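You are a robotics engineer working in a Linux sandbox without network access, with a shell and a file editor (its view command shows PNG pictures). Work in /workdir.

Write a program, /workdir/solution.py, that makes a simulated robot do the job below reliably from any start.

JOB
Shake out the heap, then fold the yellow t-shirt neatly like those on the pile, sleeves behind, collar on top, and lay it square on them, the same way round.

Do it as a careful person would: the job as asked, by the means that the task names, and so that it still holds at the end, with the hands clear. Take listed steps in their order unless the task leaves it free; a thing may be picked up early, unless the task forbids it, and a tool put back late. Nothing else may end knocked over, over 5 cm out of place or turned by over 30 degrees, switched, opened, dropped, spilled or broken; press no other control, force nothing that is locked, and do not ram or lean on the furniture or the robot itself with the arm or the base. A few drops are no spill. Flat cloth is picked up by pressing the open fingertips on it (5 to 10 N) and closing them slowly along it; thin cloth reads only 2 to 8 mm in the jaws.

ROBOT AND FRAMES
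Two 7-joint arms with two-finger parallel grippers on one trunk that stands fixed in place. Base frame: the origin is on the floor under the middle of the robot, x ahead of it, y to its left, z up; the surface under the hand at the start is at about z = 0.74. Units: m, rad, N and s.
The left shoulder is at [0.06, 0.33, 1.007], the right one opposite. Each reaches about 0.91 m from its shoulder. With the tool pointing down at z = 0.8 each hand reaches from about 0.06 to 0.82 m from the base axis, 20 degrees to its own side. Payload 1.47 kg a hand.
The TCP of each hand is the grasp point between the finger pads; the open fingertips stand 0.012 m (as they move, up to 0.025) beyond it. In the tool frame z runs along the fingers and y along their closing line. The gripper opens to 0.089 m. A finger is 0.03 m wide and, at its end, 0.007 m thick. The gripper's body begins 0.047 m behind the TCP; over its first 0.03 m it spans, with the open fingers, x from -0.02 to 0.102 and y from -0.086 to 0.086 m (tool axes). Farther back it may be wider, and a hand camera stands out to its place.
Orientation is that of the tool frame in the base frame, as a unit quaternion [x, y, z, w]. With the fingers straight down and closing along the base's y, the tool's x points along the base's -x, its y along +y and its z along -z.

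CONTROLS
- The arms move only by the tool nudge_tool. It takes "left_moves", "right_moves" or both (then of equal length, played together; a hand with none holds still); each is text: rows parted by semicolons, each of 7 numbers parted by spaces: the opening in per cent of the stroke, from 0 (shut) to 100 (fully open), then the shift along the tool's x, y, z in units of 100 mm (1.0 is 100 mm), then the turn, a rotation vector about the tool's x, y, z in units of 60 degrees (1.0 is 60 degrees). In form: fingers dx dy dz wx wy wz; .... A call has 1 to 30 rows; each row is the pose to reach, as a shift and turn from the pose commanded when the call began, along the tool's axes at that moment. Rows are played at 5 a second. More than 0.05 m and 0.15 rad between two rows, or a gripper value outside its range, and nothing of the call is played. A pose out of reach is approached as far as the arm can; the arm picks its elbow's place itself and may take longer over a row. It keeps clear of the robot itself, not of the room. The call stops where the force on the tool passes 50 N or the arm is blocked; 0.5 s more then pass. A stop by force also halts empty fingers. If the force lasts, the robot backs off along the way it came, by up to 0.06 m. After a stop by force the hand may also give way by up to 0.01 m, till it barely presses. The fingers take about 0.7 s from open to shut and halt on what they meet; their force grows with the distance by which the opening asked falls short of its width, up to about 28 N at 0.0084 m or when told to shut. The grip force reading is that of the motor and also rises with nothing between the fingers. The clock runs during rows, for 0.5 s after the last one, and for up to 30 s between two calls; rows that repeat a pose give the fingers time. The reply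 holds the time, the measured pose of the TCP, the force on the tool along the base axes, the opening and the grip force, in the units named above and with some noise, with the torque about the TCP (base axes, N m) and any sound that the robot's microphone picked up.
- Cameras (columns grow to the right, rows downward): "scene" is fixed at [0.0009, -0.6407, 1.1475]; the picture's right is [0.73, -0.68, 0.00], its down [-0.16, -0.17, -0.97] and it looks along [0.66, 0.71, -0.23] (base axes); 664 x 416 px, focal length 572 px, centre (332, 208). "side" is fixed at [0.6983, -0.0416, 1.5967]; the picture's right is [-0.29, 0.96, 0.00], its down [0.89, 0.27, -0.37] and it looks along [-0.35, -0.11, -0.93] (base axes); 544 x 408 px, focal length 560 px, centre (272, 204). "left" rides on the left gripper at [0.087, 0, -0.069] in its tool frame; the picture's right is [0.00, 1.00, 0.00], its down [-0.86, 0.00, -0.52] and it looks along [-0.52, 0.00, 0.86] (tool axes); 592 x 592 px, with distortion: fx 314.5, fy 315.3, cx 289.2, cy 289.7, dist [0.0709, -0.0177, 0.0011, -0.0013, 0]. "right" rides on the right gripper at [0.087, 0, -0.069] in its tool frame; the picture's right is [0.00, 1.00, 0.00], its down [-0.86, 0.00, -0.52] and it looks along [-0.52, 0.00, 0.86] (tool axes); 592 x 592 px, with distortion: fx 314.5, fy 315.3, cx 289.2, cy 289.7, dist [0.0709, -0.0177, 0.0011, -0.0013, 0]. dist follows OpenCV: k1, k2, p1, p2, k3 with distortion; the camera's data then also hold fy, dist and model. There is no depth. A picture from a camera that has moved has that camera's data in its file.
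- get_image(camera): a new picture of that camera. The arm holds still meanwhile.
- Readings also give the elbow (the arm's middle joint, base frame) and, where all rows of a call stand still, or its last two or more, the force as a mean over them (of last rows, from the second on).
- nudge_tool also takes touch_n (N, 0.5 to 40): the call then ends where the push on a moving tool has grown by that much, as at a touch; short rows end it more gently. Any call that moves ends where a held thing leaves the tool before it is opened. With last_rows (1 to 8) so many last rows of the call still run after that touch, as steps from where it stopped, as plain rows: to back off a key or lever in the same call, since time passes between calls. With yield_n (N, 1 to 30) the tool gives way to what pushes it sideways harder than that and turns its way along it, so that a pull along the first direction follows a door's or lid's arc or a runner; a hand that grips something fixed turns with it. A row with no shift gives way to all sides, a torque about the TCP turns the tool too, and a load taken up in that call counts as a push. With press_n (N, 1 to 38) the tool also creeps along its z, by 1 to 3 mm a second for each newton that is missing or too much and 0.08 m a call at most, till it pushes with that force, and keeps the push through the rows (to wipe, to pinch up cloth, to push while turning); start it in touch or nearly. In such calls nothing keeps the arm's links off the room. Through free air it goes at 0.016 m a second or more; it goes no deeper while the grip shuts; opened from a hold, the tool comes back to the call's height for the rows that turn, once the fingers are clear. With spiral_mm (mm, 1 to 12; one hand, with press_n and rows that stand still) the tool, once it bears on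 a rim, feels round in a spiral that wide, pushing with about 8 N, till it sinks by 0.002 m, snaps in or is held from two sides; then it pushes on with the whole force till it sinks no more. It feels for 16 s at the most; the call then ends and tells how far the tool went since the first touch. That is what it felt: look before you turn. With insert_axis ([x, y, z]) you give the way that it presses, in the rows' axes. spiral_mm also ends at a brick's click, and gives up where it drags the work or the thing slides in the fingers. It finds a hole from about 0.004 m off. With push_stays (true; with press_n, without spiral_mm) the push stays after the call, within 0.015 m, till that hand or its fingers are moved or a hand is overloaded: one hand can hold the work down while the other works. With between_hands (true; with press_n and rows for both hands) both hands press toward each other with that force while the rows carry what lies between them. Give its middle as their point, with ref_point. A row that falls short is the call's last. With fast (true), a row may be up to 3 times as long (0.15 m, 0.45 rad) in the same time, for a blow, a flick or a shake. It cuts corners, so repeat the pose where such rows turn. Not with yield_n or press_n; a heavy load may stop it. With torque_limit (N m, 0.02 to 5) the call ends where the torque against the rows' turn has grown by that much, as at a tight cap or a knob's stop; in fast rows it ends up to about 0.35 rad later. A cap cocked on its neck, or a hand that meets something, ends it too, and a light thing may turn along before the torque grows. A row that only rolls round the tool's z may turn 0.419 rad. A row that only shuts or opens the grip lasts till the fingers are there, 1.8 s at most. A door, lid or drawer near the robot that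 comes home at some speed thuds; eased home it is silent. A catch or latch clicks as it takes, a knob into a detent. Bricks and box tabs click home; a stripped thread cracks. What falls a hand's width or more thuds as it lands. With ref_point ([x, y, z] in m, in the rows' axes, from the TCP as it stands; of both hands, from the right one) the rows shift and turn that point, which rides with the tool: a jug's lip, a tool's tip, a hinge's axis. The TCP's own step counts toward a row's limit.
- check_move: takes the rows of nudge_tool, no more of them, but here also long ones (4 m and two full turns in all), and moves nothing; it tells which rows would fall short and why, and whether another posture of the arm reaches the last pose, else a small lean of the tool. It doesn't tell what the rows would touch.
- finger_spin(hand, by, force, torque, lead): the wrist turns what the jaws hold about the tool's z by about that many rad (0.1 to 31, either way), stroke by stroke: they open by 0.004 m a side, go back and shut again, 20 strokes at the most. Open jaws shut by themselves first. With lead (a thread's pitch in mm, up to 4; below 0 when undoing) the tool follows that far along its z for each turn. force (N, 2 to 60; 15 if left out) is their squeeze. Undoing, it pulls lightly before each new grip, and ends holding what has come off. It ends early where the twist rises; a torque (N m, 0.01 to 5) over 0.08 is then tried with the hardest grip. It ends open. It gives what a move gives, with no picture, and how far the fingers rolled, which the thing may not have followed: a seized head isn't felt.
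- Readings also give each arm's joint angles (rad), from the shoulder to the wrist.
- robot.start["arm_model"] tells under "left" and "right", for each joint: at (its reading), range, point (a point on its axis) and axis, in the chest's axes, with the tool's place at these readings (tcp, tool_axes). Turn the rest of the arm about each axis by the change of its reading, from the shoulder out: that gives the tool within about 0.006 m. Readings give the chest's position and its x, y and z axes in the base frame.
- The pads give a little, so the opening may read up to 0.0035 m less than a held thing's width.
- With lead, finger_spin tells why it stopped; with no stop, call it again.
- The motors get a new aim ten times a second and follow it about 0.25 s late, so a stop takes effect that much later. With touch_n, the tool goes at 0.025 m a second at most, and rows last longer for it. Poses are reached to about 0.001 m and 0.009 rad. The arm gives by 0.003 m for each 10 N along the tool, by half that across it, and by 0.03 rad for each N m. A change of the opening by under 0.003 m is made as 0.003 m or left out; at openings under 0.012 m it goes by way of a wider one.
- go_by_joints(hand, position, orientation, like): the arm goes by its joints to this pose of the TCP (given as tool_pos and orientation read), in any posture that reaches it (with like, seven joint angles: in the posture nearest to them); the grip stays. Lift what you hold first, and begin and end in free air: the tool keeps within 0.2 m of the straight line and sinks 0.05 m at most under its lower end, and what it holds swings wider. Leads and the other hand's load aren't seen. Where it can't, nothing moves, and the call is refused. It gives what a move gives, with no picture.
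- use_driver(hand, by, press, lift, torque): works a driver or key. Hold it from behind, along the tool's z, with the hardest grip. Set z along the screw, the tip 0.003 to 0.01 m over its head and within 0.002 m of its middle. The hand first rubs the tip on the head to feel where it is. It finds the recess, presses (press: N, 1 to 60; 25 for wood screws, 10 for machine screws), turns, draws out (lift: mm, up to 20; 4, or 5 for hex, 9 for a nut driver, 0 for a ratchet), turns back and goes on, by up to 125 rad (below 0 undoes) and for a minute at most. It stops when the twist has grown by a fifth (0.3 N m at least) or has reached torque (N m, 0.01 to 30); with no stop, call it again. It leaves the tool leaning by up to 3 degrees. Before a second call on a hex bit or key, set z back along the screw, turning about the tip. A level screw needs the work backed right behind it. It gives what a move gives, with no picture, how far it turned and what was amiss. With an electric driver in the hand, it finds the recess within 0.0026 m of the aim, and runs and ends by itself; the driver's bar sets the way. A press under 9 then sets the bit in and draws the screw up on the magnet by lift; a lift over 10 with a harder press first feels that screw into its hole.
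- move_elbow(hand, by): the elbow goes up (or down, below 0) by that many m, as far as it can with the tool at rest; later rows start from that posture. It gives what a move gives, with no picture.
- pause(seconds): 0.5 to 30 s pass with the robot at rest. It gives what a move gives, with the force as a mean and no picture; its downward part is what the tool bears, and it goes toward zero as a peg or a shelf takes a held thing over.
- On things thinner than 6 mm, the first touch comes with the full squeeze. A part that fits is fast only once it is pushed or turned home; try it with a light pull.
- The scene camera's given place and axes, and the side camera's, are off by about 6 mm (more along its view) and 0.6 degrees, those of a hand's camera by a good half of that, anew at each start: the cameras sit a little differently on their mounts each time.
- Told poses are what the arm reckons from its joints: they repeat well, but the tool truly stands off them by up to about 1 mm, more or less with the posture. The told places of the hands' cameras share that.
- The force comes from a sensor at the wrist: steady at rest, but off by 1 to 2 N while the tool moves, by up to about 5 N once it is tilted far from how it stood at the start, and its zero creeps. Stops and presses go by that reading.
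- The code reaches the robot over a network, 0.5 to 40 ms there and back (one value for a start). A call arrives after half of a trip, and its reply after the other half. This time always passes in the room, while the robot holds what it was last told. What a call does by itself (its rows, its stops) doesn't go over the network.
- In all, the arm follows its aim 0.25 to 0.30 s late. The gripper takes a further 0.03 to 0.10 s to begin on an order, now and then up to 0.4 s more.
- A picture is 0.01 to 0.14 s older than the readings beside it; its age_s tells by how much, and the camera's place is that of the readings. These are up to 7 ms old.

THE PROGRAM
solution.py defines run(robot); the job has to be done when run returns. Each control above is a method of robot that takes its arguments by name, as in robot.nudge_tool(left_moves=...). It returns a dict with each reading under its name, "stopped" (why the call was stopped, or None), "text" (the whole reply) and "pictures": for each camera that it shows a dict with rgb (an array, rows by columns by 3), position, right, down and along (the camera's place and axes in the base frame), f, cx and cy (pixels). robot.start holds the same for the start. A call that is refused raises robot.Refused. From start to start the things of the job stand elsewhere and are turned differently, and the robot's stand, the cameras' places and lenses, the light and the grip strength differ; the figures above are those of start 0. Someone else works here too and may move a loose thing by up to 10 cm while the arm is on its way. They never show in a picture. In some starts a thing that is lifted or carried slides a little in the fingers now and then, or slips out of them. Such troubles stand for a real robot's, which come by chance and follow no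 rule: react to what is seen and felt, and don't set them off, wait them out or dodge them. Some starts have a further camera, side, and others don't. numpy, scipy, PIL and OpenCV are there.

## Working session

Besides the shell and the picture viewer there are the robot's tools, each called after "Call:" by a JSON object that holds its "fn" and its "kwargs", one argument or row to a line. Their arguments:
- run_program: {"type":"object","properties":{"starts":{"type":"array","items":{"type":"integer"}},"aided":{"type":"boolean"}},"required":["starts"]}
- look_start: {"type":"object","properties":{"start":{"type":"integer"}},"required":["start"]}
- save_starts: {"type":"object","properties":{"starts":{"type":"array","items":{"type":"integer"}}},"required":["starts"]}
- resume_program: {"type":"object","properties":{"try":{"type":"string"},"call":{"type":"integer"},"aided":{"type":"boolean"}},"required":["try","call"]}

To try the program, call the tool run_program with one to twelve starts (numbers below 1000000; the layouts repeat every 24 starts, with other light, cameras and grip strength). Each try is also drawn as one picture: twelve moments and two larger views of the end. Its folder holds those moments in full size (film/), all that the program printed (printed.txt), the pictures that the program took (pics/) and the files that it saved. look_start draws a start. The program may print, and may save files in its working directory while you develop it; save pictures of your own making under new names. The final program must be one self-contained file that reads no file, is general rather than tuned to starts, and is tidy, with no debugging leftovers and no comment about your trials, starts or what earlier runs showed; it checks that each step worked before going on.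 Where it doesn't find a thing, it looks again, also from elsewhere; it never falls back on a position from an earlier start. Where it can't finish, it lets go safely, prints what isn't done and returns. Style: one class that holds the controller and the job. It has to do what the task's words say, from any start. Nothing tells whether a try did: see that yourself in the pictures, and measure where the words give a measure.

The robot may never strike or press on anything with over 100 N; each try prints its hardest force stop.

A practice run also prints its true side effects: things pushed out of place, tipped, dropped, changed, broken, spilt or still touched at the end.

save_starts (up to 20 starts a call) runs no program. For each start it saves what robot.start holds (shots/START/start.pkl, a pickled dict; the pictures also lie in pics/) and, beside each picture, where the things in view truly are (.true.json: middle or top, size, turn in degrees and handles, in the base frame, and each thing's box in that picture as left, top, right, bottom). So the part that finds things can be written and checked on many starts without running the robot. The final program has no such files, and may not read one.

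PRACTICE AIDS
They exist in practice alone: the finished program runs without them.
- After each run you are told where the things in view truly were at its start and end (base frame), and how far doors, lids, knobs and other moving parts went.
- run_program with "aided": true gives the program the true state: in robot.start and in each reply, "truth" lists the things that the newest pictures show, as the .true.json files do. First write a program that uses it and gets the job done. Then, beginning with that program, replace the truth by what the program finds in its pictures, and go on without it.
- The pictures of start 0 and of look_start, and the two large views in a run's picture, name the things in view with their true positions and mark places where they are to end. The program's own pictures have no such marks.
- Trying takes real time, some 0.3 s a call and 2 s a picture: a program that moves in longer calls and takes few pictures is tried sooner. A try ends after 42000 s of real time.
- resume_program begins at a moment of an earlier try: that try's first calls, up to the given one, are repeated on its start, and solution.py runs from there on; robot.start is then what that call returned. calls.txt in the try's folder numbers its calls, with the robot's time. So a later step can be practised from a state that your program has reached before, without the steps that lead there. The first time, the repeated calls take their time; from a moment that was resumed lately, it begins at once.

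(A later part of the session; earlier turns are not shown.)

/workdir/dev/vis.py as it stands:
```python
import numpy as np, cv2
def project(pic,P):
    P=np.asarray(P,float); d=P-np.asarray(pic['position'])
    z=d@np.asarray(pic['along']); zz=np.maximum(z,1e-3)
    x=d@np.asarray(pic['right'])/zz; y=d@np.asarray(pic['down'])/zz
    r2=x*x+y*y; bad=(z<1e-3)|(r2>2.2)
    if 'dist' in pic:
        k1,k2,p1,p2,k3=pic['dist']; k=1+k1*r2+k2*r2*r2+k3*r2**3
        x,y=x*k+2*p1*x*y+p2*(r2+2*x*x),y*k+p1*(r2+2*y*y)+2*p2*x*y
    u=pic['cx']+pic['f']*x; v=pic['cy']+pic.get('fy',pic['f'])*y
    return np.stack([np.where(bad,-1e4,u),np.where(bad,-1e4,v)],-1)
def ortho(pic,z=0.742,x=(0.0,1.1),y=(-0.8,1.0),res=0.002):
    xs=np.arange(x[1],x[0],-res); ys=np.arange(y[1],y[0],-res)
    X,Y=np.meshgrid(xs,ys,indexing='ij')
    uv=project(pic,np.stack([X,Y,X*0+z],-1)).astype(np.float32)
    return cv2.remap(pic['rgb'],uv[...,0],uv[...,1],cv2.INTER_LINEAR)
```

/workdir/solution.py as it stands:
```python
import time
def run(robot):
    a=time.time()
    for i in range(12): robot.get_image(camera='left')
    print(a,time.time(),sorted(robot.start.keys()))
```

```bash
cd /workdir; diff dev/job_hump.py src/job.py; echo ------; cat dev/devbase.py; echo -----; cat dev/e11.py; echo ------; cat dev/e12.py
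```

```text
53,54c53,54
<         along = np.array([0.0, 0.0, 0.27, 0.27, 0.33, 0.33, 0.42, 0.42, 0.15, 0.15])
<         side = np.array([0.19, -0.19, 0.22, -0.22, 0.255, -0.255, 0.14, -0.14, 0.17, -0.17])
---
>         along = np.repeat([0.0, 0.11, 0.18, 0.3, 0.44], 2)
>         side = np.outer([0.17, 0.255, 0.22, 0.19, 0.19], [1, -1]).ravel()
60c60
<             far = max(np.linalg.norm(self.in_frame(frame, 0.45, SIDE[hand] * 0.15) - SHOULDER[hand][:2]) for hand in HANDS)
---
>             far = max(np.linalg.norm(self.in_frame(frame, 0.43, SIDE[hand] * 0.15) - SHOULDER[hand][:2]) for hand in HANDS)
62c62
<                     + 0.3 * max(far - 0.72, 0) + 4 * max(far - 0.87, 0) + 0.5 * max(0.33 - frame.origin[0], 0))
---
>                     + 0.3 * max(far - 0.72, 0) + 4 * max(far - 0.85, 0) + 0.5 * max(0.33 - frame.origin[0], 0))
118c118
<     def grips_side_by_side(self, frame, spots, goal, opening, tilt=0.0):
---
>     def grips_side_by_side(self, frame, spots, out, goal, opening, tilt=0.0):
128c128
<             grips[hand] = self.grip(hand, self.in_frame(frame, *spots[hand]), frame.up, -aside if hand == inward else aside,
---
>             grips[hand] = self.grip(hand, self.in_frame(frame, *spots[hand]), out, -aside if hand == inward else aside,
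173,175c173,177
<     def let_go(self, hands, away=(0.0, 0.0), opening=32.0):
<         self.move({hand: [self.shifted(hand, opening=opening), self.shifted(hand, np.r_[away, 0.004], opening),
<                           self.shifted(hand, np.r_[away, 0.05], opening)] for hand in hands}, 0.15)
---
>     def let_go(self, hands, away=None, opening=32.0):
>         """Open the jaws, draw each hand this far away, and rise."""
>         away = away or dict.fromkeys(hands, (0.0, 0.0))
>         self.move({hand: [self.shifted(hand, opening=opening), self.shifted(hand, np.r_[away[hand], 0.004], opening),
>                           self.shifted(hand, np.r_[away[hand], 0.05], opening)] for hand in hands}, 0.15)
177c179
<     def holding(self, hand, frame, along, side, z):
---
>     def holding(self, hand, frame, along, side, z, pitch=0.0):
180c182
<                          -SIDE[hand] * self.splay[hand] * self.across(frame.up))
---
>                          pitch * frame.up - SIDE[hand] * self.splay[hand] * self.across(frame.up))
184c186
<         return {hand: [self.holding(hand, frame, along, SIDE[hand] * half, z) for along, z in points] for hand in HANDS}
---
>         return {hand: [self.holding(hand, frame, along, SIDE[hand] * half, *rest) for along, *rest in points] for hand in HANDS}
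224c226,228
<     def shake_by_hem(self, mask, hem):
---
>     def shake_by_hem(self, mask, hem, face_up):
>         """Shake the shirt by the corners of its hem and lay it out on its face."""
>         near = np.sign(hem.up[0])
227,229c231,233
<             along, side = self.farthest(mask, hem, [-1, SIDE[hand]])
<             grips[hand] = self.grip(hand, self.in_frame(hem, along + 0.022, side - SIDE[hand] * 0.018), -hem.up,
<                                     SIDE[hand] * self.across(hem.up))
---
>             sign = near * SIDE[hand]
>             along, side = self.farthest(mask, hem, [-1, sign])
>             grips[hand] = self.grip(hand, self.in_frame(hem, along + 0.022, side - sign * 0.018), -hem.up, sign * self.across(hem.up))
234,274c238,245
<         self.hold_square_to(hem.up)
<         self.carry(self.pair(area, half, [(0.1, 0.9), (0.25, 1.26)]))
<         self.shake(half, 0.25, 1.26)
<         first, way, speed = self.P['lay']
<         self.carry(self.pair(area, half, [first]))
<         self.carry(self.pair(area, half, way + [(0.12, 0.81), (0.05, 0.765), (0.024, 0.752)]), speed)
<         self.let_go(HANDS, -0.01 * area.up)
<         return True
< 
<     def smooth_shoulders(self, shirt):
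<         """Draw the sleeves apart under the fingertips, so that the shoulders lie without a pleat."""
<         spots = {}
<         for hand in HANDS:
<             base = self.in_frame(shirt, 0.31, SIDE[hand] * 0.155)
<             spots[hand] = np.array([0.31 + self.extent(self.mask, base, shirt.up, [-0.01, 0.0, 0.01]) - 0.028, SIDE[hand] * 0.16])
< 
<         def poses(pull, z):
<             return {hand: self.pose(hand, self.in_frame(shirt, along - 0.2 * pull, side + SIDE[hand] * pull), z,
<                                     self.bearing(self.outward(hand, self.in_frame(shirt, along, side))), opening=16.0)
<                     for hand, (along, side) in spots.items()}
<         self.travel(poses(0.0, HOVER))
<         self.move(poses(0.0, TABLE + 0.012))
<         self.press(HANDS, 4)
<         pull = self.P['pull']
<         self.move({hand: self.shifted(hand, np.r_[pull * (SIDE[hand] * self.across(shirt.up) - 0.2 * shirt.up), 0.0]) for hand in HANDS},
<                   0.03, press_n=4)
<         self.move({hand: [self.shifted(hand, UP * 0.006), self.shifted(hand, UP * 0.05)] for hand in HANDS}, 0.1)
< 
<     def lift_shoulders(self, shirt):
<         grips = {}
<         for hand in HANDS:
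<             base = self.in_frame(shirt, 0.31, SIDE[hand] * 0.14)
<             spot = base + (self.extent(self.mask, base, shirt.up, [-0.01, 0.0, 0.01]) - 0.03) * shirt.up
<             grips[hand] = self.grip(hand, spot, self.heading(self.bearing(shirt.up) + SIDE[hand] * 0.3))
<         if max(grip.cost for grip in grips.values()) > 2.5 or not self.pinch(grips):
<             return False
<         left = self.across(shirt.up)
<         pull = self.P['pull']
<         self.move({hand: [self.shifted(hand, np.r_[along * shirt.up + SIDE[hand] * out * left, z]) for along, out, z in
<                           ((-0.008, 0.003, 0.04), (-0.03, pull, 0.1), (-0.008, pull, 0.04), (0.0, pull / 2, 0.008))] for hand in HANDS}, 0.12)
<         self.let_go(HANDS, 0.018 * shirt.up)
---
>         self.hold_square_to(near * hem.up)
>         self.carry(self.pair(area, half, [(0.18 - 0.08 * near, 0.9), (0.22, 1.26)]))
>         self.shake(half, 0.22, 1.26)
>         way = 1 if face_up == (near > 0) else -1
>         path = [(0.22 + way * along, z) for along, z in LAY]
>         self.carry(self.pair(area, half, path[:1]))
>         self.carry(self.pair(area, half, path[1:]), 0.2)
>         self.let_go(HANDS, dict.fromkeys(HANDS, 0.01 * way * area.up))
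291c262
<             self.let_go([hand], -0.008 * out)
---
>             self.let_go([hand], {hand: -0.008 * out})
327,330c298,301
<     def shoulders(self, frame, inset):
<         """For each hand, the place in the frame that lies this far in from the edge beside the collar."""
<         middle = self.in_frame(frame, frame.length / 2)
<         return {hand: np.array([frame.length / 2 - inset + self.extent(self.mask, middle, frame.up, SIDE[hand] * (
---
>     def take_shoulders(self, strip, goal):
>         """Pinch the strip's near end on both sides of the collar; the places of the pinches along it, or None."""
>         middle = self.in_frame(strip, strip.length / 2)
>         spots = {hand: np.array([strip.length / 2 + self.P['catch'] - self.extent(self.mask, middle, -strip.up, -SIDE[hand] * (
331a303,306
>         print('spots', spots)
>         if self.pinch(self.grips_side_by_side(strip, spots, -strip.up, goal, 55.0, self.P['tilt']), 0.006):
>             return {hand: spot[0] for hand, spot in spots.items()}
>         return None
335,337c310,311
<         spots = self.shoulders(strip, self.P['catch'])
<         print('spots', spots)
<         if not self.pinch(self.grips_side_by_side(strip, spots, strip, 55.0, self.P['tilt']), 0.006):
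---
>         starts = self.take_shoulders(strip, strip)
>         if starts is None:
339d312
<         span = 2 * np.mean([spot[0] for spot in spots.values()]) - strip.length + self.P['over']
341,343c314,316
<         for hand, (start, side) in spots.items():
<             end = strip.length - self.P['over'] - start
<             ways[hand] = [self.holding(hand, strip, start + share * (end - start), side, TABLE + 0.02 + self.P['rise'] * rise * span)
---
>         for hand, start in starts.items():
>             span = strip.length - self.P['over'] - 2 * start
>             ways[hand] = [self.holding(hand, strip, start + share * span, SIDE[hand] * SPAN, TABLE + 0.02 + 0.9 * rise * span)
346c319
<         self.let_go(HANDS, -self.P['sweep'] * strip.up)
---
>         self.let_go(HANDS, dict.fromkeys(HANDS, self.P['sweep'] * strip.up))
349,360c322,339
<     def turning_place(self):
<         """Where the packet's middle is to lie once it is turned: clear of the pile and in reach of both hands."""
<         best, place = np.inf, None
<         for along, side, turn in itertools.product(np.arange(0.08, 0.31, 0.02), np.arange(-0.2, 0.17, 0.02), np.arange(-0.4, 0.41, 0.1)):
<             frame = SimpleNamespace(origin=self.in_frame(self.area, along, side), up=self.heading(self.bearing(self.area.up) + turn))
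<             room = np.array([frame.origin[0] - self.near_edge, self.left_edge - frame.origin[1], self.pile_distance(frame.origin)]) - 0.17
<             distances = np.array([np.linalg.norm(self.in_frame(frame, 0.06, SIDE[hand] * SPAN) - SHOULDER[hand][:2]) for hand in HANDS])
<             cost = (10 * np.maximum(-room, 0).sum() + 2 * np.maximum(np.abs(distances - 0.53) - 0.16, 0).sum() + 0.3 * abs(side)
<                     + 0.3 * abs(along - 0.15) + 0.03 * abs(self.wrap(self.bearing(frame.up) - self.bearing(self.pile.up))) + 0.06 * abs(turn))
<             if cost < best:
<                 best, place = cost, frame
<         return place
---
>     def fold_on_pile(self, strip):
>         pile, top = self.pile, self.pile_top
>         goal = SimpleNamespace(origin=pile.centre - pile.length / 2 * pile.up, up=pile.up)
>         starts = self.take_shoulders(strip, goal)
>         if starts is None:
>             return False
>         start = np.mean(list(starts.values()))
>         drop = strip.length - start
>         far = pile.length - 0.012
>         self.carry(self.pair(strip, SPAN, [(start + 0.02, 0.79), (start + 0.12, 0.95), (start + 0.22, top + drop + 0.04)]), 0.2)
>         self.carry(self.pair(goal, SPAN, [(far + 0.02, top + drop + 0.03)]), 0.2, 3)
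>         self.hook()
>         self.carry(self.pair(goal, SPAN, [(far + 0.01, top + drop), (far - 0.04, top + drop - 0.02), (0.02, top + drop - far + 0.035)]), 0.12)
>         self.hook()
>         end = far + 0.012 - start
>         self.carry(self.pair(goal, SPAN, [(0.06, top + 0.11), (0.11, top + 0.07), (end - 0.02, top + 0.035), (end, top + 0.02)]), 0.12)
>         self.let_go(HANDS, dict.fromkeys(HANDS, self.P['sweep'] * pile.up))
>         return True
375,379d353
<     def spin(self, packet, goal):
<         """Turn the packet on the table until it lies like the pile; the way that its collar should then point."""
<         turn = self.wrap(self.bearing(goal.up) - self.bearing(packet.up))
<         self.drag(self.in_frame(packet, packet.length / 2), goal.origin, 1.05 * turn, self.across(packet.up))
< 
384c358
<                        for hand in HANDS for along in (-0.19, 0.19))
---
>                        for hand in HANDS for along in (-0.17, 0.15))
400,408c374,385
<     def stack(self, packet):
<         """Pinch up all layers of the packet at its shoulders and lay it on the pile, the fold first."""
<         pile, top, opening = self.pile, self.pile_top, self.P['opening']
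<         spots = self.shoulders(packet, self.P['inset'] + opening * STROKE)
<         drop = min(spot[0] for spot in spots.values())
<         spots = {hand: np.array([drop, spot[1]]) for hand, spot in spots.items()}
<         goal = SimpleNamespace(origin=pile.centre + (self.P['ahead'] - packet.length / 2) * pile.up, up=pile.up)
<         print('spots', spots, packet.length)
<         if not self.pinch(self.grips_side_by_side(packet, spots, goal, opening), 0.012):
---
>     def stack(self, packet, goal, top):
>         """Pinch the packet at both sides and lay it down at the goal, the fold first."""
>         P = self.P
>         drop = P['share'] * packet.length
>         grips, sides = {}, {}
>         for hand in HANDS:
>             aside = SIDE[hand] * self.across(packet.up)
>             sides[hand] = SIDE[hand] * (self.extent(self.mask, self.in_frame(packet, drop), aside, np.linspace(-0.015, 0.015, 7)) - P['scatch'])
>             grips[hand] = self.grip(hand, self.in_frame(packet, drop, sides[hand]), aside, packet.up,
>                                     opening=(P['scatch'] + 0.018) / STROKE, tilt=P['stilt'])
>         print('sides', sides, [grip.cost for grip in grips.values()])
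>         if not self.pinch(grips, 0.012):
410,411c387,391
<         self.carry(self.pair(packet, SPAN, [(drop - 0.008, 0.79), (drop - 0.04, 0.86), (drop - 0.07, top + drop + 0.06)]), 0.15)
<         self.carry(self.pair(goal, SPAN, [(0.0, top + drop + 0.05)]), 0.2, 2)
---
>         self.facing, self.splay = dict.fromkeys(HANDS, 0.0), dict.fromkeys(HANDS, P['stilt'])
>         half, pitch = (sides['left'] - sides['right']) / 2 + P['taut'], P['pitch']
>         self.carry(self.pair(packet, half, [(drop - 0.004, TABLE + 0.04, pitch / 2), (0.75 * drop, TABLE + 0.6 * drop, pitch),
>                                             (0.5 * drop, top + drop + 0.03, pitch)]), 0.15)
>         self.carry(self.pair(goal, half, [(0.4 * drop, top + drop + 0.02, pitch)]), 0.2, 2)
413,414c393,394
<         way = [(0.0, 0.98), (0.3, 0.88), (0.6, 0.68), (0.85, 0.42), (1.0, self.P['low'] / drop)]
<         self.carry(self.pair(goal, SPAN, [(along * drop, top + height * drop) for along, height in way]), 0.1)
---
>         self.carry(self.pair(goal, half, [(0.45 * drop, top + 0.85 * drop, pitch), (0.75 * drop, top + 0.55 * drop, pitch),
>                                           (0.97 * drop, top + 0.035, pitch), (drop, top + 0.014, 0.0)]), 0.1)
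416,418c396
<         ahead = (opening - 6) * STROKE / 2 * pile.up
<         self.move({hand: [self.shifted(hand, np.r_[share * ahead, 0.0], 6 + share * (opening - 6)) for share in np.linspace(0.2, 1, 5)]
<                    + [self.shifted(hand, np.r_[ahead, 0.06], opening)] for hand in HANDS}, 0.12)
---
>         self.let_go(HANDS, {hand: 0.03 * SIDE[hand] * self.across(goal.up) for hand in HANDS}, 40.0)
------

import pickle, time, sys, traceback
LOG=open('log.txt','a')
def print(*a,**k):
    LOG.write('  print: '+' '.join(map(str,a))+'\n'); LOG.flush()
def f3(v): return '['+' '.join('%.3f'%x for x in np.ravel(v))+']'
class Spy:
    def __init__(s,robot):
        s.r=robot; s.start=robot.start; s.Refused=robot.Refused; s.n=0; s.t=robot.start.get('t',0); s.t0=time.time(); s.last=robot.start; s.truth=robot.start.get('truth'); s.tag=''
    def log(s,*a): LOG.write('[%d %.1f|%.0f] '%(s.n,s.t,time.time()-s.t0)+' '.join(map(str,a))+'\n'); LOG.flush()
    def note(s,name,r,kw):
        s.n+=1; s.t=r.get('t',s.t); s.last=r
        hs=[h for h in HANDS if kw.get(h+'_moves') or kw.get('hand')==h] or HANDS
        s.log('  .',name[:5],len((kw.get('left_moves') or kw.get('right_moves') or '').split(';')),{k:v for k,v in kw.items() if 'moves' not in k} or '',
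              *['%s%s F%s g%.4f/%.0f q(%s)'%(h[0].upper(),f3(r[h+'_tool_pos']),r[h+'_force'],r[h+'_finger_gap'],r[h+'_grip_force'],' '.join('%.1f'%x for x in r[h+'_joint angles'])) for h in hs])
        for l in r['text'].split('\n'):
            if not l.startswith(('left_','right_','t:','chest','left joints','right joints')): s.log('  >>',l[:230])
        return r
    def nudge_tool(s,**kw): return s.note('nudge',s.r.nudge_tool(**kw),kw)
    def pause(s,**kw): return s.note('pause',s.r.pause(**kw),kw)
    def __getattr__(s,name):
        def call(**kw):
            try: r=getattr(s.r,name)(**kw)
            except s.Refused as e: s.n+=1; s.log('  >> refused',name,kw.get('hand'),str(e)[:200]); raise
            return s.note(name,r,{k:(f3(v) if isinstance(v,list) else v) for k,v in kw.items() if k not in('orientation','position')})
        return call
    def get_image(s,camera):
        r=s.r.get_image(camera=camera); s.n+=1; s.truth=r.get('truth')
        t=[q for q in s.truth or [] if 'painting' in q['name']]
        s.log('  pic',camera,s.tag,*([f3(t[0]['own_corners']),f3(t[0]['neck']),t[0]['lies_open'],t[0]['top_z'],f3(np.array(t[0]['corners'])[:,:2])] if t else []),*([f3([*q['centre'],q['yaw']]) for q in s.truth or [] if 'folded' in q['name']] if s.tag in('pile','end','slid') else []))
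        p={k:v for k,v in r['pictures'][camera].items() if k!='rgb'}
        pickle.dump({'pic':p,'cam':camera,'tag':s.tag,'n':s.n,'jpg':cv2.imencode('.png',r['pictures'][camera]['rgb'])[1],'state':{k:v for k,v in s.last.items() if k not in('pictures','arm_model')},'truth':s.truth},open('shot_%03d_%s_%s.pkl'%(s.n,camera,s.tag),'wb'))
        return r
def run(robot):
    spy=Spy(robot)
    try: Dev(spy).work()
    except Exception as e:
        traceback.print_exc(file=LOG); sys.stdout.write('ERR '+repr(e)[:200]+'\n')
    spy.log('end'); LOG.flush()
-----
KEYS=@KEYS@
ORDER=[0,1,2,3,5,8,10,12,13,14,19,20]
class Dev(ShirtFolder):
    def hook(s):
        s.robot.tag='hang'; s.robot.get_image(camera='scene')
    def work(s):
        s.robot.tag='over'; heap=s.survey(); print(s.near_edge,s.left_edge,s.pile,s.area)
        n=min(KEYS,key=lambda n:np.linalg.norm(np.array(KEYS[n])-s.pile.centre)); i=ORDER.index(n) if n in ORDER else n%12
        LAY=[((0.46,1.22),[(0.46,1.16),(0.29,0.97)],0.45),((0.5,1.21),[(0.42,1.14),(0.28,0.98)],0.45),((0.51,1.2),[(0.42,1.14),(0.28,0.98)],0.2)]
        s.P=dict(lay=LAY[i%3],sleeve=0.72,swing=0.9,catch=[0.032,0.037][i%2],tilt=0.04,over=0.037,sweep=[0.02,0.032][i//2%2],rise=0.9,opening=[70.,80.][(i+i//2)%2],inset=[0.01,0.018][(i//4+i)%2],low=[0.022,0.014][i//2%2],far=0.05,ahead=0.024,pull=[0.012,0.02][i//2%2])
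        print('layout',n,i,s.P)
        s.robot.tag='calr'; s.calibrate('right',s.pile.centre,1.2,s.pile_top); s.look_at_pile(); print(s.camera_error,s.pile)
        for attempt in range(3):
            s.robot.tag='heap'; m=s.look(heap-[0.02,0],1.2,0.3)
            if s.shake_by_corners(m): break
        s.robot.tag='cal'; s.calibrate('left',s.in_frame(s.area,0.2),1.3,TABLE+0.005); print(s.camera_error)
        for attempt in range(4):
            s.robot.tag='lay1'; m=s.look(); hem=s.find_hem(m)
            if hem is None: s.shake_by_corners(m); continue
            hem=s.square_up(m,hem,0.03,0.14); print(hem)
            if s.shake_by_hem(m,hem): break
        s.robot.tag='lay2'; s.mask=m=s.look(); shirt=s.square_up(m,s.find_hem(m),0.05,0.22); print(shirt)
        s.P['lay']=LAY[(i+1)%3]
        if s.shake_by_hem(m,shirt):
            s.robot.tag='lay3'; s.mask=m=s.look(); shirt=s.square_up(m,s.find_hem(m),0.05,0.22); print(shirt)
        if i%2==0 or not s.lift_shoulders(shirt): print('smooth'); s.smooth_shoulders(shirt)
        s.robot.tag='lay4'; s.mask=m=s.look(); shirt=s.square_up(m,s.find_hem(m),0.05,0.22); print(shirt)
        s.fold_sides(shirt)
        strip=s.square_up(s.mask,shirt,0.03,0.37)
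        moved=s.bring_in_reach(strip)
        if moved:
            s.robot.tag='moved'; s.mask=s.look(s.in_frame(moved,0.15)); strip=moved
        for attempt in range(3):
            strip=s.square_up(s.mask,strip,0.06,0.34); print(strip)
            if s.fold_half(strip): break
            s.mask=s.look()
        else: return
        s.robot.tag='half'; s.mask=m=s.look(s.in_frame(strip,0.08),1.22,0.3); packet=s.find_packet(m,-strip.up); print(packet)
        s.goal=goal=s.turning_place(); print('goal',goal)
        for attempt in range(4):
            if packet.up@goal.up<0.88: s.spin(packet,goal)
            else:
                s.robot.tag='pile'; s.look_at_pile(); print(s.pile)
                if s.stack(packet): break
            s.robot.tag='turned'; s.mask=m=s.look(goal.origin+[0.02,0],1.22,0.3); packet=s.find_packet(m,goal.up); print(packet)
        s.robot.tag='end'; s.view_from('right',s.pile.centre,1.2,0.25,0.8); s.robot.get_image(camera='scene')
------
KEYS=@KEYS@
ORDER=[0,1,2,3,5,8,10,12,13,14,19,20]
class Dev(ShirtFolder):
    def hook(s):
        s.robot.tag='hang'; s.robot.get_image(camera='scene')
        if 'side' in s.robot.start['pictures']: s.robot.get_image(camera='side')
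    def turn_round(s,m,turn):
        c=s.places(m).mean(0); s.drag(c,s.in_frame(s.area,0.2),turn,np.array([0,1.0]))
    def work(s):
        s.robot.tag='over'; heap=s.survey(); print(s.near_edge,s.left_edge,s.pile,s.area)
        n=min(KEYS,key=lambda n:np.linalg.norm(np.array(KEYS[n])-s.pile.centre)); i=ORDER.index(n) if n in ORDER else n%12
        s.P=dict(sleeve=0.72,swing=0.9,catch=0.035,tilt=0.04,over=0.02,sweep=0.025,far=0.02)
        V=[dict(share=a,pitch=b,stilt=c,scatch=d,taut=e) for a,b,c,d,e in ((0.5,0,0.35,0.03,0.003),(0.75,0.5,0.35,0.03,0.003),(0.62,0.3,0.35,0.036,0.003),(0.75,0,0.45,0.026,0.0),(0.62,0,0.45,0.03,0.006))]
        print('layout',n,i,s.P)
        s.robot.tag='calr'; s.calibrate('right',s.pile.centre,1.2,s.pile_top); s.look_at_pile(); print(s.camera_error,s.pile)
        s.robot.tag='heap'; m=s.look(heap-[0.02,0],1.2,0.3)
        if n not in (1,5,13,19):
            s.turn_round(m,[2.6,3.1][i%2]); s.robot.tag='spun'; m=s.look(s.in_frame(s.area,0.18),1.2,0.3)
        for attempt in range(3):
            if s.shake_by_corners(m): break
            m=s.look(s.in_frame(s.area,0.18),1.2,0.3)
        s.robot.tag='cal'; s.calibrate('left',s.in_frame(s.area,0.2),1.3,TABLE+0.005); print(s.camera_error)
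        s.robot.tag='lay1'; lays=0
        for attempt in range(7):
            s.mask=m=s.look(); hem=s.find_hem(m)
            if hem is None: print('no hem'); s.shake_by_corners(m); continue
            hem=s.square_up(m,hem,0.03,0.14); up=(s.view.printed&m).sum()*CELL**2>0.004; print(hem,up)
            if up!=(hem.up[0]>0): s.turn_round(m,3.2*(1 if i%4==1 else -1)); s.robot.tag='spun'; continue
            if lays and not up and (hem.length>0.42 or lays>1): break
            if s.shake_by_hem(m,hem,up): lays+=1; s.robot.tag='lay2'
        else: return
        shirt=s.square_up(m,hem,0.05,0.22); print(shirt)
        s.fold_sides(shirt)
        strip=s.square_up(s.mask,shirt,0.06,0.34)
        strip=SimpleNamespace(origin=s.in_frame(strip,strip.length),up=-strip.up,length=strip.length)
        onpile=n in(1,3,10,20)
        moved=not onpile and s.bring_in_reach(strip)
        if moved:
            s.robot.tag='moved'; s.mask=s.look(s.in_frame(moved,0.15)); strip=moved
        for attempt in range(3):
            strip=s.square_up(s.mask,strip,0.1,0.38); 
            back=s.square_up(s.mask,SimpleNamespace(origin=s.in_frame(strip,0.43),up=-strip.up),0.06,0.34)
            strip=SimpleNamespace(origin=s.in_frame(back,back.length),up=-back.up,length=back.length); print(strip)
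            if s.fold_on_pile(strip) if onpile else s.fold_half(strip): break
            s.mask=s.look()
        else: return
        if not onpile:
            s.robot.tag='half'; s.mask=m=s.look(s.in_frame(strip,0.28),1.2,0.3); packet=s.find_packet(m,strip.up); print(packet)
            s.P.update(V[i%5]); print(s.P)
            s.goal=SimpleNamespace(origin=packet.origin-0.05*packet.up,up=packet.up)
            s.stack(packet,s.goal,TABLE)
            s.robot.tag='half2'; s.mask=m=s.look(s.in_frame(s.goal,0.08),1.2,0.3); packet=s.find_packet(m,strip.up); print(packet,s.goal)
            s.robot.tag='pile'; s.look_at_pile(); print(s.pile)
            s.P.update(V[(i+2)%5]); print(s.P)
            s.stack(packet,SimpleNamespace(origin=s.pile.centre-packet.length/2*s.pile.up,up=s.pile.up),s.pile_top)
        s.robot.tag='end'; s.view_from('right',s.pile.centre,1.2,0.25,0.8); s.robot.get_image(camera='scene')
```

```bash
cd /workdir; cat dev/fake.py; cat dev/st2.py; cat dev/z2.py; cat dev/lay.py | head -40; ls runs | tail -40
```

```text
from mock import *
import cv2,os
from lay import L
EDGE={0:(.33,.26),1:(.526,.2),12:(.23,.258),13:(.334,.306),14:(.534,.254),16:(.436,.26),2:(.674,.212),20:(.434,.208),3:(.534,.262),5:(.478,.216),8:(.736,.258),9:(.386,.208),10:(.68,.21),4:(.5,.21)}
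PILE={14:((.77,-.16),28),22:((.70,-.30),-33)}
HEAP=np.array([(0,.125),(.03,.075),(.06,.08),(.085,0),(.06,-.07),(.035,-.09),(0,-.125),(-.09,-.05),(-.07,.02),(-.075,.07)])
def sym(p): p=np.array(p,float); return np.r_[p,p[::-1]*[1,-1]]
SH={'lay1':sym([(0,.16),(.25,.16),(.31,.24),(.3,.14)]),'lay2':sym([(0,.16),(.27,.16),(.265,.2),(.32,.245),(.385,.14),(.44,.055),(.425,0)]),
    'side':sym([(0,.09),(.42,.09),(.44,.055),(.425,0)]),'half':sym([(.22,.09),(.42,.09),(.44,.055),(.425,0)])}
SH['side1']=SH['side']; SH['lay3']=SH['lay4']=SH['lay2']
HF=sym([(0,.09),(.2,.12),(.27,.15),(.265,.2),(.32,.235),(.385,.14),(.44,.055),(.425,0)])
SH['hem-1']=np.r_[SH['lay2'][:7],HF[8:]]; SH['hem1']=HF; SH['side-1']=np.r_[HF[:8],SH['side'][4:]]
class Fake(Mock):
    def __init__(s,n):
        super().__init__(n); s.n=n; d=L[n]
        s.pc,a=PILE[n] if n in PILE else (d['pile'][0]['centre'][:2],d['pile'][0]['yaw']+90); s.pc=np.array(s.pc); s.pa=np.radians(a)
        s.le,s.ne=EDGE.get(n,(s.pc[1]+0.68,0.25)); s.state_fn=None
    def shirt(s):
        tag=s.dev.robot.tag; D=s.dev; s.up=False
        if tag in('over','heap'):
            c=np.array(L[s.n]['heap'][0]['own_corners'])[2:,:2]; u=c[0]-c[1]; u/=np.linalg.norm(u); return c.mean(0)+[.01,0]+HEAP@np.array([[u[1],-u[0]],u])
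        if tag=='spun': return D.in_frame(D.area,0.2+HEAP[:,0],HEAP[:,1])
        if tag in ('half2','pile'): return D.in_frame(D.goal,SH['half'][:,0]-.22,SH['half'][:,1])
        F=getattr(s,'moved',None) or D.area
        if tag=='moved': return D.in_frame(F,.44-SH['side'][:,0],SH['side'][:,1])
        if tag=='half': return D.in_frame(F,SH['half'][:,0],SH['half'][:,1])
        if tag in('cal','lay1'): s.up=True; return D.in_frame(D.area,.03+SH['lay1'][:,0],SH['lay1'][:,1])
        if tag in SH: return D.in_frame(D.area,.44-SH[tag][:,0],-SH[tag][:,1])
    def get_image(s,camera):
        if camera not in s.arm: return {'pictures':{camera:{'rgb':np.zeros((4,4,3),np.uint8)}}}
        x,R,_,_=s.arm[camera].fk(s.q[camera]); c,sn=np.cos(np.radians(31.2)),np.sin(np.radians(31.2))
        p=dict(position=x+R@[.087,0,-.069],right=R@[0,1.,0],down=R@[-c,0,-sn],along=R@[-sn,0,c],f=314.5,cx=289.2,cy=289.7)
        def px(P,z):
            d=np.c_[P,np.full(len(P),z)]-p['position']; w=np.maximum(d@p['along'],.05); return np.int32(np.c_[p['cx']+p['f']*(d@p['right'])/w,p['cy']+p['f']*(d@p['down'])/w]*16)
        im=np.full((592,592,3),190,np.uint8); fill=lambda P,z,col:cv2.fillPoly(im,[px(np.array(P),z)],col,cv2.LINE_AA,4)
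        fill([(s.ne,s.le),(1.1,s.le),(1.1,-.9),(s.ne,-.9)],.74,(100,100,100))
        sh=s.shirt()
        if sh is not None: fill(sh,.745,(235,220,110))
        M=np.array([[np.cos(s.pa),np.sin(s.pa)],[-np.sin(s.pa),np.cos(s.pa)]]); sq=np.array([(1,1),(1,-1),(-1,-1),(-1,1)])
        fill(s.pc+sq*[.11,.09]@M,.782,(235,220,110))
        for i in range(5):
            for j in range(5): fill(s.pc+(sq*.009+[-.056+(i-2)*.018,(j-2)*.018])@M,.782,(220,100,100) if (i+j)%2 else (120,140,220))
        if s.up:
            for i in range(5):
                for j in range(5): fill(s.dev.in_frame(s.dev.area,.25+(i-2)*.018+sq[:,0]*.009,(j-2)*.018+sq[:,1]*.009),.745,(220,100,100) if (i+j)%2 else (120,140,220))
        p['rgb']=im; return {'pictures':{camera:p},'truth':None}
def trial(n):
    os.makedirs('/tmp/mock/%d'%n,exist_ok=True); os.chdir('/tmp/mock/%d'%n); os.system('rm -f log.txt *.pkl')
    g={}; exec(compile(open('/workdir/solution.py').read(),'/workdir/solution.py','exec'),g); m=Fake(n)
    init=g['Dev'].__init__
    def hook(self,r): init(self,r); m.dev=self
    bir=g['Dev'].bring_in_reach
    def b2(self,st): m.moved=bir(self,st); return m.moved
    g['Dev'].bring_in_reach=b2; g['Dev'].__init__=hook; g['run'](m); txt=open('log.txt').read()
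    a=getattr(m.dev,'area',None)
    return '%d t=%.0f calls=%d clear=%.3f %s area %s\n'%(n,m.t,m.calls,m.minclear,sorted(set(c for c,_ in m.note)),a and (a.origin.round(2),round(np.degrees(m.dev.bearing(a.up)))))+''.join(l[:200]+'\n' for l in txt.split('\n') if '>>' in l or 'drag' in l)+(txt[txt.index('Traceback'):][-600:] if 'Traceback' in txt else '')
if __name__=='__main__':
    from multiprocessing import Pool
    with Pool(2) as P:
        for r in P.imap(trial,[int(a) for a in sys.argv[1:]] or range(24)): print(r,end='')
# usage: st2.py run px half tags(comma; last shot of each, or tag#k) starts...  -> one row per start
import sys,glob,re; sys.path.insert(0,'/workdir/dev')
from sv import *
run,px,half,tags=sys.argv[1],int(sys.argv[2]),float(sys.argv[3]),sys.argv[4].split(',')
cols=int(sys.argv[5])
ds=[f'/workdir/runs/{run}_start{n}' for n in sys.argv[6:]] or sorted(glob.glob(f'/workdir/runs/{run}_*'),key=lambda d:int(re.findall(r'\d+$',d)[0]))
ims=[]
for d in ds:
    for t in tags:
        t,_,k=t.partition('#'); fs=[f for f in sorted(glob.glob(d+'/shot*_%s.pkl'%t)) if 'scene' not in f and '_side_' not in f]
        if len(fs)<=int(k or 0): ims.append(np.zeros((px,px,3),np.uint8)); continue
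        f=fs[int(k or -1)]; q=load(f); c=None
        tr=[t for t in q.get('truth') or [] if 'painting' in t['name']]
        if tr: P=np.array(tr[0]['own_corners']+[tr[0]['neck']]); c=(P.min(0)+P.max(0))/2 if half>0.22 else tr[0]['centre']
        elif q.get('focus') is not None: c=q['focus']
        ims.append(view(f,half,2*half/px,0.795 if t=='end' else 0.745,c))
mont(ims,'/workdir/v/m.png',cols,px)
# end states, turned so that the pile's collar is up, with the pile's true outline
import sys,glob,re; sys.path.insert(0,'/workdir/dev')
from sv import *
run=sys.argv[1]; px=int(sys.argv[2]); cols=int(sys.argv[3]); tag=sys.argv[4]; ims=[]
ns=sys.argv[5:] or sorted((re.findall(r'\d+$',d)[0] for d in glob.glob(f'/workdir/runs/{run}_*')),key=int)
for n in ns:
    fs=sorted(glob.glob(f'/workdir/runs/{run}_start{n}/shot*right_{tag}.pkl'))
    if not fs: continue
    q=load(fs[-1]); pl=max((t for t in q['truth'] if 'folded' in t['name']),key=lambda t:t['centre'][2]); c=pl['centre']; a=pl['yaw']+90
    R=0.22; res=0.3/px; o=ortho(q['pic'],0.795,(c[0]-R,c[0]+R),(c[1]-R,c[1]+R),res)[:,:,::-1].copy(); m=o.shape[0]/2
    M=cv2.getRotationMatrix2D((m,m),-a,1); M[:,2]+=px/2-m; o=cv2.warpAffine(o,M,(px,px),flags=cv2.INTER_CUBIC)
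    g=cv2.cvtColor(o,cv2.COLOR_BGR2LAB); g[...,0]=cv2.createCLAHE(1.5,(3,3)).apply(g[...,0]); o=cv2.cvtColor(g,cv2.COLOR_LAB2BGR)
    w,h=0.0945/res,0.1145/res; cv2.rectangle(o,(int(px/2-w),int(px/2-h)),(int(px/2+w),int(px/2+h)),(0,0,255),1)
    t=[t for t in q['truth'] if 'painting' in t['name']][0]; u=np.array([np.cos(np.radians(a)),np.sin(np.radians(a))])
    for p in t['own_corners']+[t['neck']]:
        d=np.array(p[:2])-c[:2]; cv2.circle(o,(int(px/2-(d@[-u[1],u[0]])/res),int(px/2-d@u/res)),2,(255,0,0),-1)
    cv2.putText(o,'%s top %.3f neckz %.3f'%(n,t['top_z'],t['neck'][2]),(5,14),0,0.5,(0,0,255),1); ims.append(o)
    if n==ns[0]: print(t,pl)
mont(ims,'/workdir/v/m.png',cols,px)
import json,glob,pickle,numpy as np
L={}
for n in range(24):
    th={}
    for f in sorted(glob.glob(f'/workdir/shots/{n}/pics/*.true.json')):
        for t in json.load(open(f))['things']: th[(t['name'],tuple(t['centre']))]=t
    st=pickle.load(open(f'/workdir/shots/{n}/start.pkl','rb'))
    T=list(th.values())
    p=sorted([t for t in T if 'folded' in t['name']],key=lambda t:-t['centre'][2]); h=[t for t in T if 'painting' in t['name']]
    L[n]=dict(pile=p,heap=h,key=st['left_tool_pos'],other=[t for t in T if 'shirt' not in t['name']])
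if __name__=='__main__':
    for n,d in L.items():
        p=d['pile'][0]; h=d['heap'][0]; c=np.array(p['centre'][:2]); a=np.radians(p['yaw']+90); u=np.array([np.cos(a),np.sin(a)])
        far=c+u*0.115; near=c-u*0.115; v=np.array([-u[1],u[0]])
        print(n,'pile',p['centre'][:2],round(p['yaw']+90),'heap',h['centre'][:2],'Rfar %.2f Rnear %.2f | Lfar %.2f Lnear %.2f'%(np.linalg.norm(far-[0.06,-0.33]),np.linalg.norm(near-[0.06,-0.33]),np.linalg.norm(far+v*0.08-[0.06,0.33]),np.linalg.norm(near+v*0.08-[0.06,0.33])),d['key'])
015_start43
015_start44
016_start48
016_start49
016_start50
016_start51
016_start53
016_start56
016_start58
016_start60
016_start61
016_start62
016_start67
016_start68
017_start72
017_start73
017_start74
017_start75
017_start77
017_start80
017_start82
017_start84
017_start85
017_start86
017_start91
017_start92
018_start101
018_start104
018_start106
018_start108
018_start109
018_start110
018_start115
018_start116
018_start96
018_start97
018_start98
018_start99
019_start96
020_start97
```

```bash
cd /workdir; python3 dev/st2.py 017 260 0.28 'lay1,lay2,lay3,side1,half,turned' 6 72 73 74 77 82 84 && cp v/m.png v/a.png; python3 dev/st2.py 017 260 0.28 'lay1,lay2,lay3,side1,half,turned' 6 75 80 85 86 91 92 && cp v/m.png v/b.png; cat dev/sv.py; cat dev/mock.py | head -90
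```

```text
import sys,glob,pickle; sys.path.insert(0,'/workdir/dev')
from vis import *; from mont import mont
def load(f):
    d=pickle.load(open(f,'rb'))
    if 'jpg' in d: d['pic']['rgb']=cv2.imdecode(d['jpg'],1)
    return d
def view(f,half=0.33,res=0.0011,z=0.745,c=None):
    d=load(f); t=[t for t in d.get('truth') or [] if 'painting' in t['name']]
    if c is None:
        if t: c=t[0]['centre']
        else:
            p=d['pic']; a=np.array(p['along'])-0.28*np.array(p['down']); c=np.array(p['position'])+a*(z-p['position'][2])/a[2]
    o=ortho(d['pic'],z,(c[0]-half,c[0]+half),(c[1]-half,c[1]+half),res)[:,:,::-1].copy()
    if t:
        for i,p in enumerate(t[0]['own_corners']+[t[0]['neck']]):
            cv2.circle(o,(int((c[1]+half-p[1])/res),int((c[0]+half-p[0])/res)),2,(255,0,0),-1)
    cv2.putText(o,f.split('/')[-2].replace('start','')+' '+f.split('/')[-1][5:-4],(5,14),0,0.45,(0,0,255),1)
    return o
if __name__=='__main__':
    mont([view(f,float(sys.argv[3]),float(sys.argv[3])*2/int(sys.argv[2])) for f in sys.argv[4:]],'/workdir/v/m.png',int(sys.argv[1]),int(sys.argv[2]))
import numpy as np, pickle, json, glob, sys
from scipy.spatial.transform import Rotation as Rot
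from kin import Arm
def segdist(a,b,c,d):
    t=np.linspace(0,1,12)[:,None]; return np.linalg.norm((a+(b-a)*t)[:,None]-(c+(d-c)*t)[None],axis=2).min()
class Mock:
    class Refused(Exception): pass
    def __init__(s,n,truth=None,pics=None):
        s.start=pickle.load(open(f'/workdir/shots/{n}/start.pkl','rb'))
        th={}
        for f in sorted(glob.glob(f'/workdir/shots/{n}/pics/*.true.json')):
            for t in json.load(open(f))['things']: th[(t['name'],tuple(t['centre']))]=t
        s.start['truth']=list(th.values()); s.truth=truth; s.pics=pics
        s.arm={h:Arm(h,s.start) for h in('left','right')}; s.q={h:s.arm[h].at.copy() for h in s.arm}
        s.t=0; s.gap={h:0.089 for h in s.arm}; s.nshot=0; s.minclear=9; s.calls=0; s.note=[]
    def state(s,text=''):
        d={'t':s.t,'stopped':None,'text':text or 't:','pictures':{}}
        for h,a in s.arm.items():
            x,R,P,A=a.fk(s.q[h]); d[h+'_tool_pos']=list(x); d[h+'_orientation']=list(Rot.from_matrix(R).as_quat())
            d[h+'_force']=[0,0,20]; d[h+'_finger_gap']=max(s.gap[h],0.004); d[h+'_grip_force']=20*(s.gap[h]<0.003); d[h+'_joint angles']=list(s.q[h]); d[h+'_elbow']=list(P[3])
        return d
    def caps(s,h):
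        x,R,P,A=s.arm[h].fk(s.q[h]); T=lambda v:x+R@np.array(v)
        return [(P[0]-[0,0,0.27],P[0],0.065),(P[0],P[3],0.06),(P[3],P[5],0.055),(P[5],P[6],0.05),(P[6],T([0,0,-0.08]),0.045),
                (T([0,-0.06,-0.05]),T([0,0.06,-0.05]),0.025),(T([0,0,-0.1]),T([0.087,0,-0.07]),0.02),(T([0,0,-0.05]),T([0,0,0.02]),0.018)]
    def nudge_tool(s,left_moves=None,right_moves=None,fast=False,**kw):
        s.calls+=1
        mv={h:np.array([[float(v) for v in r.split()] for r in m.split(';')]) for h,m in(('left',left_moves),('right',right_moves)) if m}
        n=len(next(iter(mv.values()))); assert n<=30 and all(len(m)==n for m in mv.values())
        k=3 if fast else 1; P0={h:s.arm[h].fk(s.q[h])[:2] for h in mv}
        for h,m in mv.items():
            assert m[:,0].min()>=0 and m[:,0].max()<=100
            d=np.linalg.norm(np.diff(np.r_[np.zeros((1,3)),m[:,1:4]*0.1],axis=0),axis=1)
            r=Rot.from_rotvec(np.r_[np.zeros((1,3)),m[:,4:]*np.pi/3]); a=(r[:-1].inv()*r[1:]).magnitude()
            if d.max()>0.05*k or a.max()>0.15*k: raise s.Refused('step %.3f %.3f'%(d.max(),a.max()))
        for i in range(n):
            for h,m in mv.items():
                x,R=P0[h]; p=x+R@m[i,1:4]*0.1; Rr=R@Rot.from_rotvec(m[i,4:]*np.pi/3).as_matrix()
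                q,e=s.arm[h].ik(p,Rr,s.q[h]); s.q[h]=q; s.gap[h]=m[i,0]*0.00089
                if e>0.004 or abs(q[6])>3.05:
                    return s.state('%s hand out of reach, short by: row %d e=%.3f q=%s p=%s'%(h,i,e,q.round(2),p.round(3)))
            c=min(segdist(a,b,c,d)-r1-r2 for a,b,r1 in s.caps('left') for c,d,r2 in s.caps('right'))
            if c<0.02: s.note.append((s.calls,round(c,3)))
            s.minclear=min(s.minclear,c)
            s.t+=0.2
        s.t+=0.5
        return s.state()
    def pause(s,seconds): s.t+=seconds; return s.state()
    def get_image(s,camera):
        s.nshot+=1
        return {'pictures':{camera:{}},'truth':s.truth(s) if s.truth else s.start['truth']}
    def go_by_joints(s,hand,position,orientation,like):
        s.calls+=1; q,e=s.arm[hand].ik(np.array(position),Rot.from_quat(orientation).as_matrix(),like,150)
        if e>0.004 or abs(q[6])>3.05: raise s.Refused('ik %.3f %s'%(e,q.round(2)))
        s.q[hand]=q; s.t+=2.5; return s.state()
```

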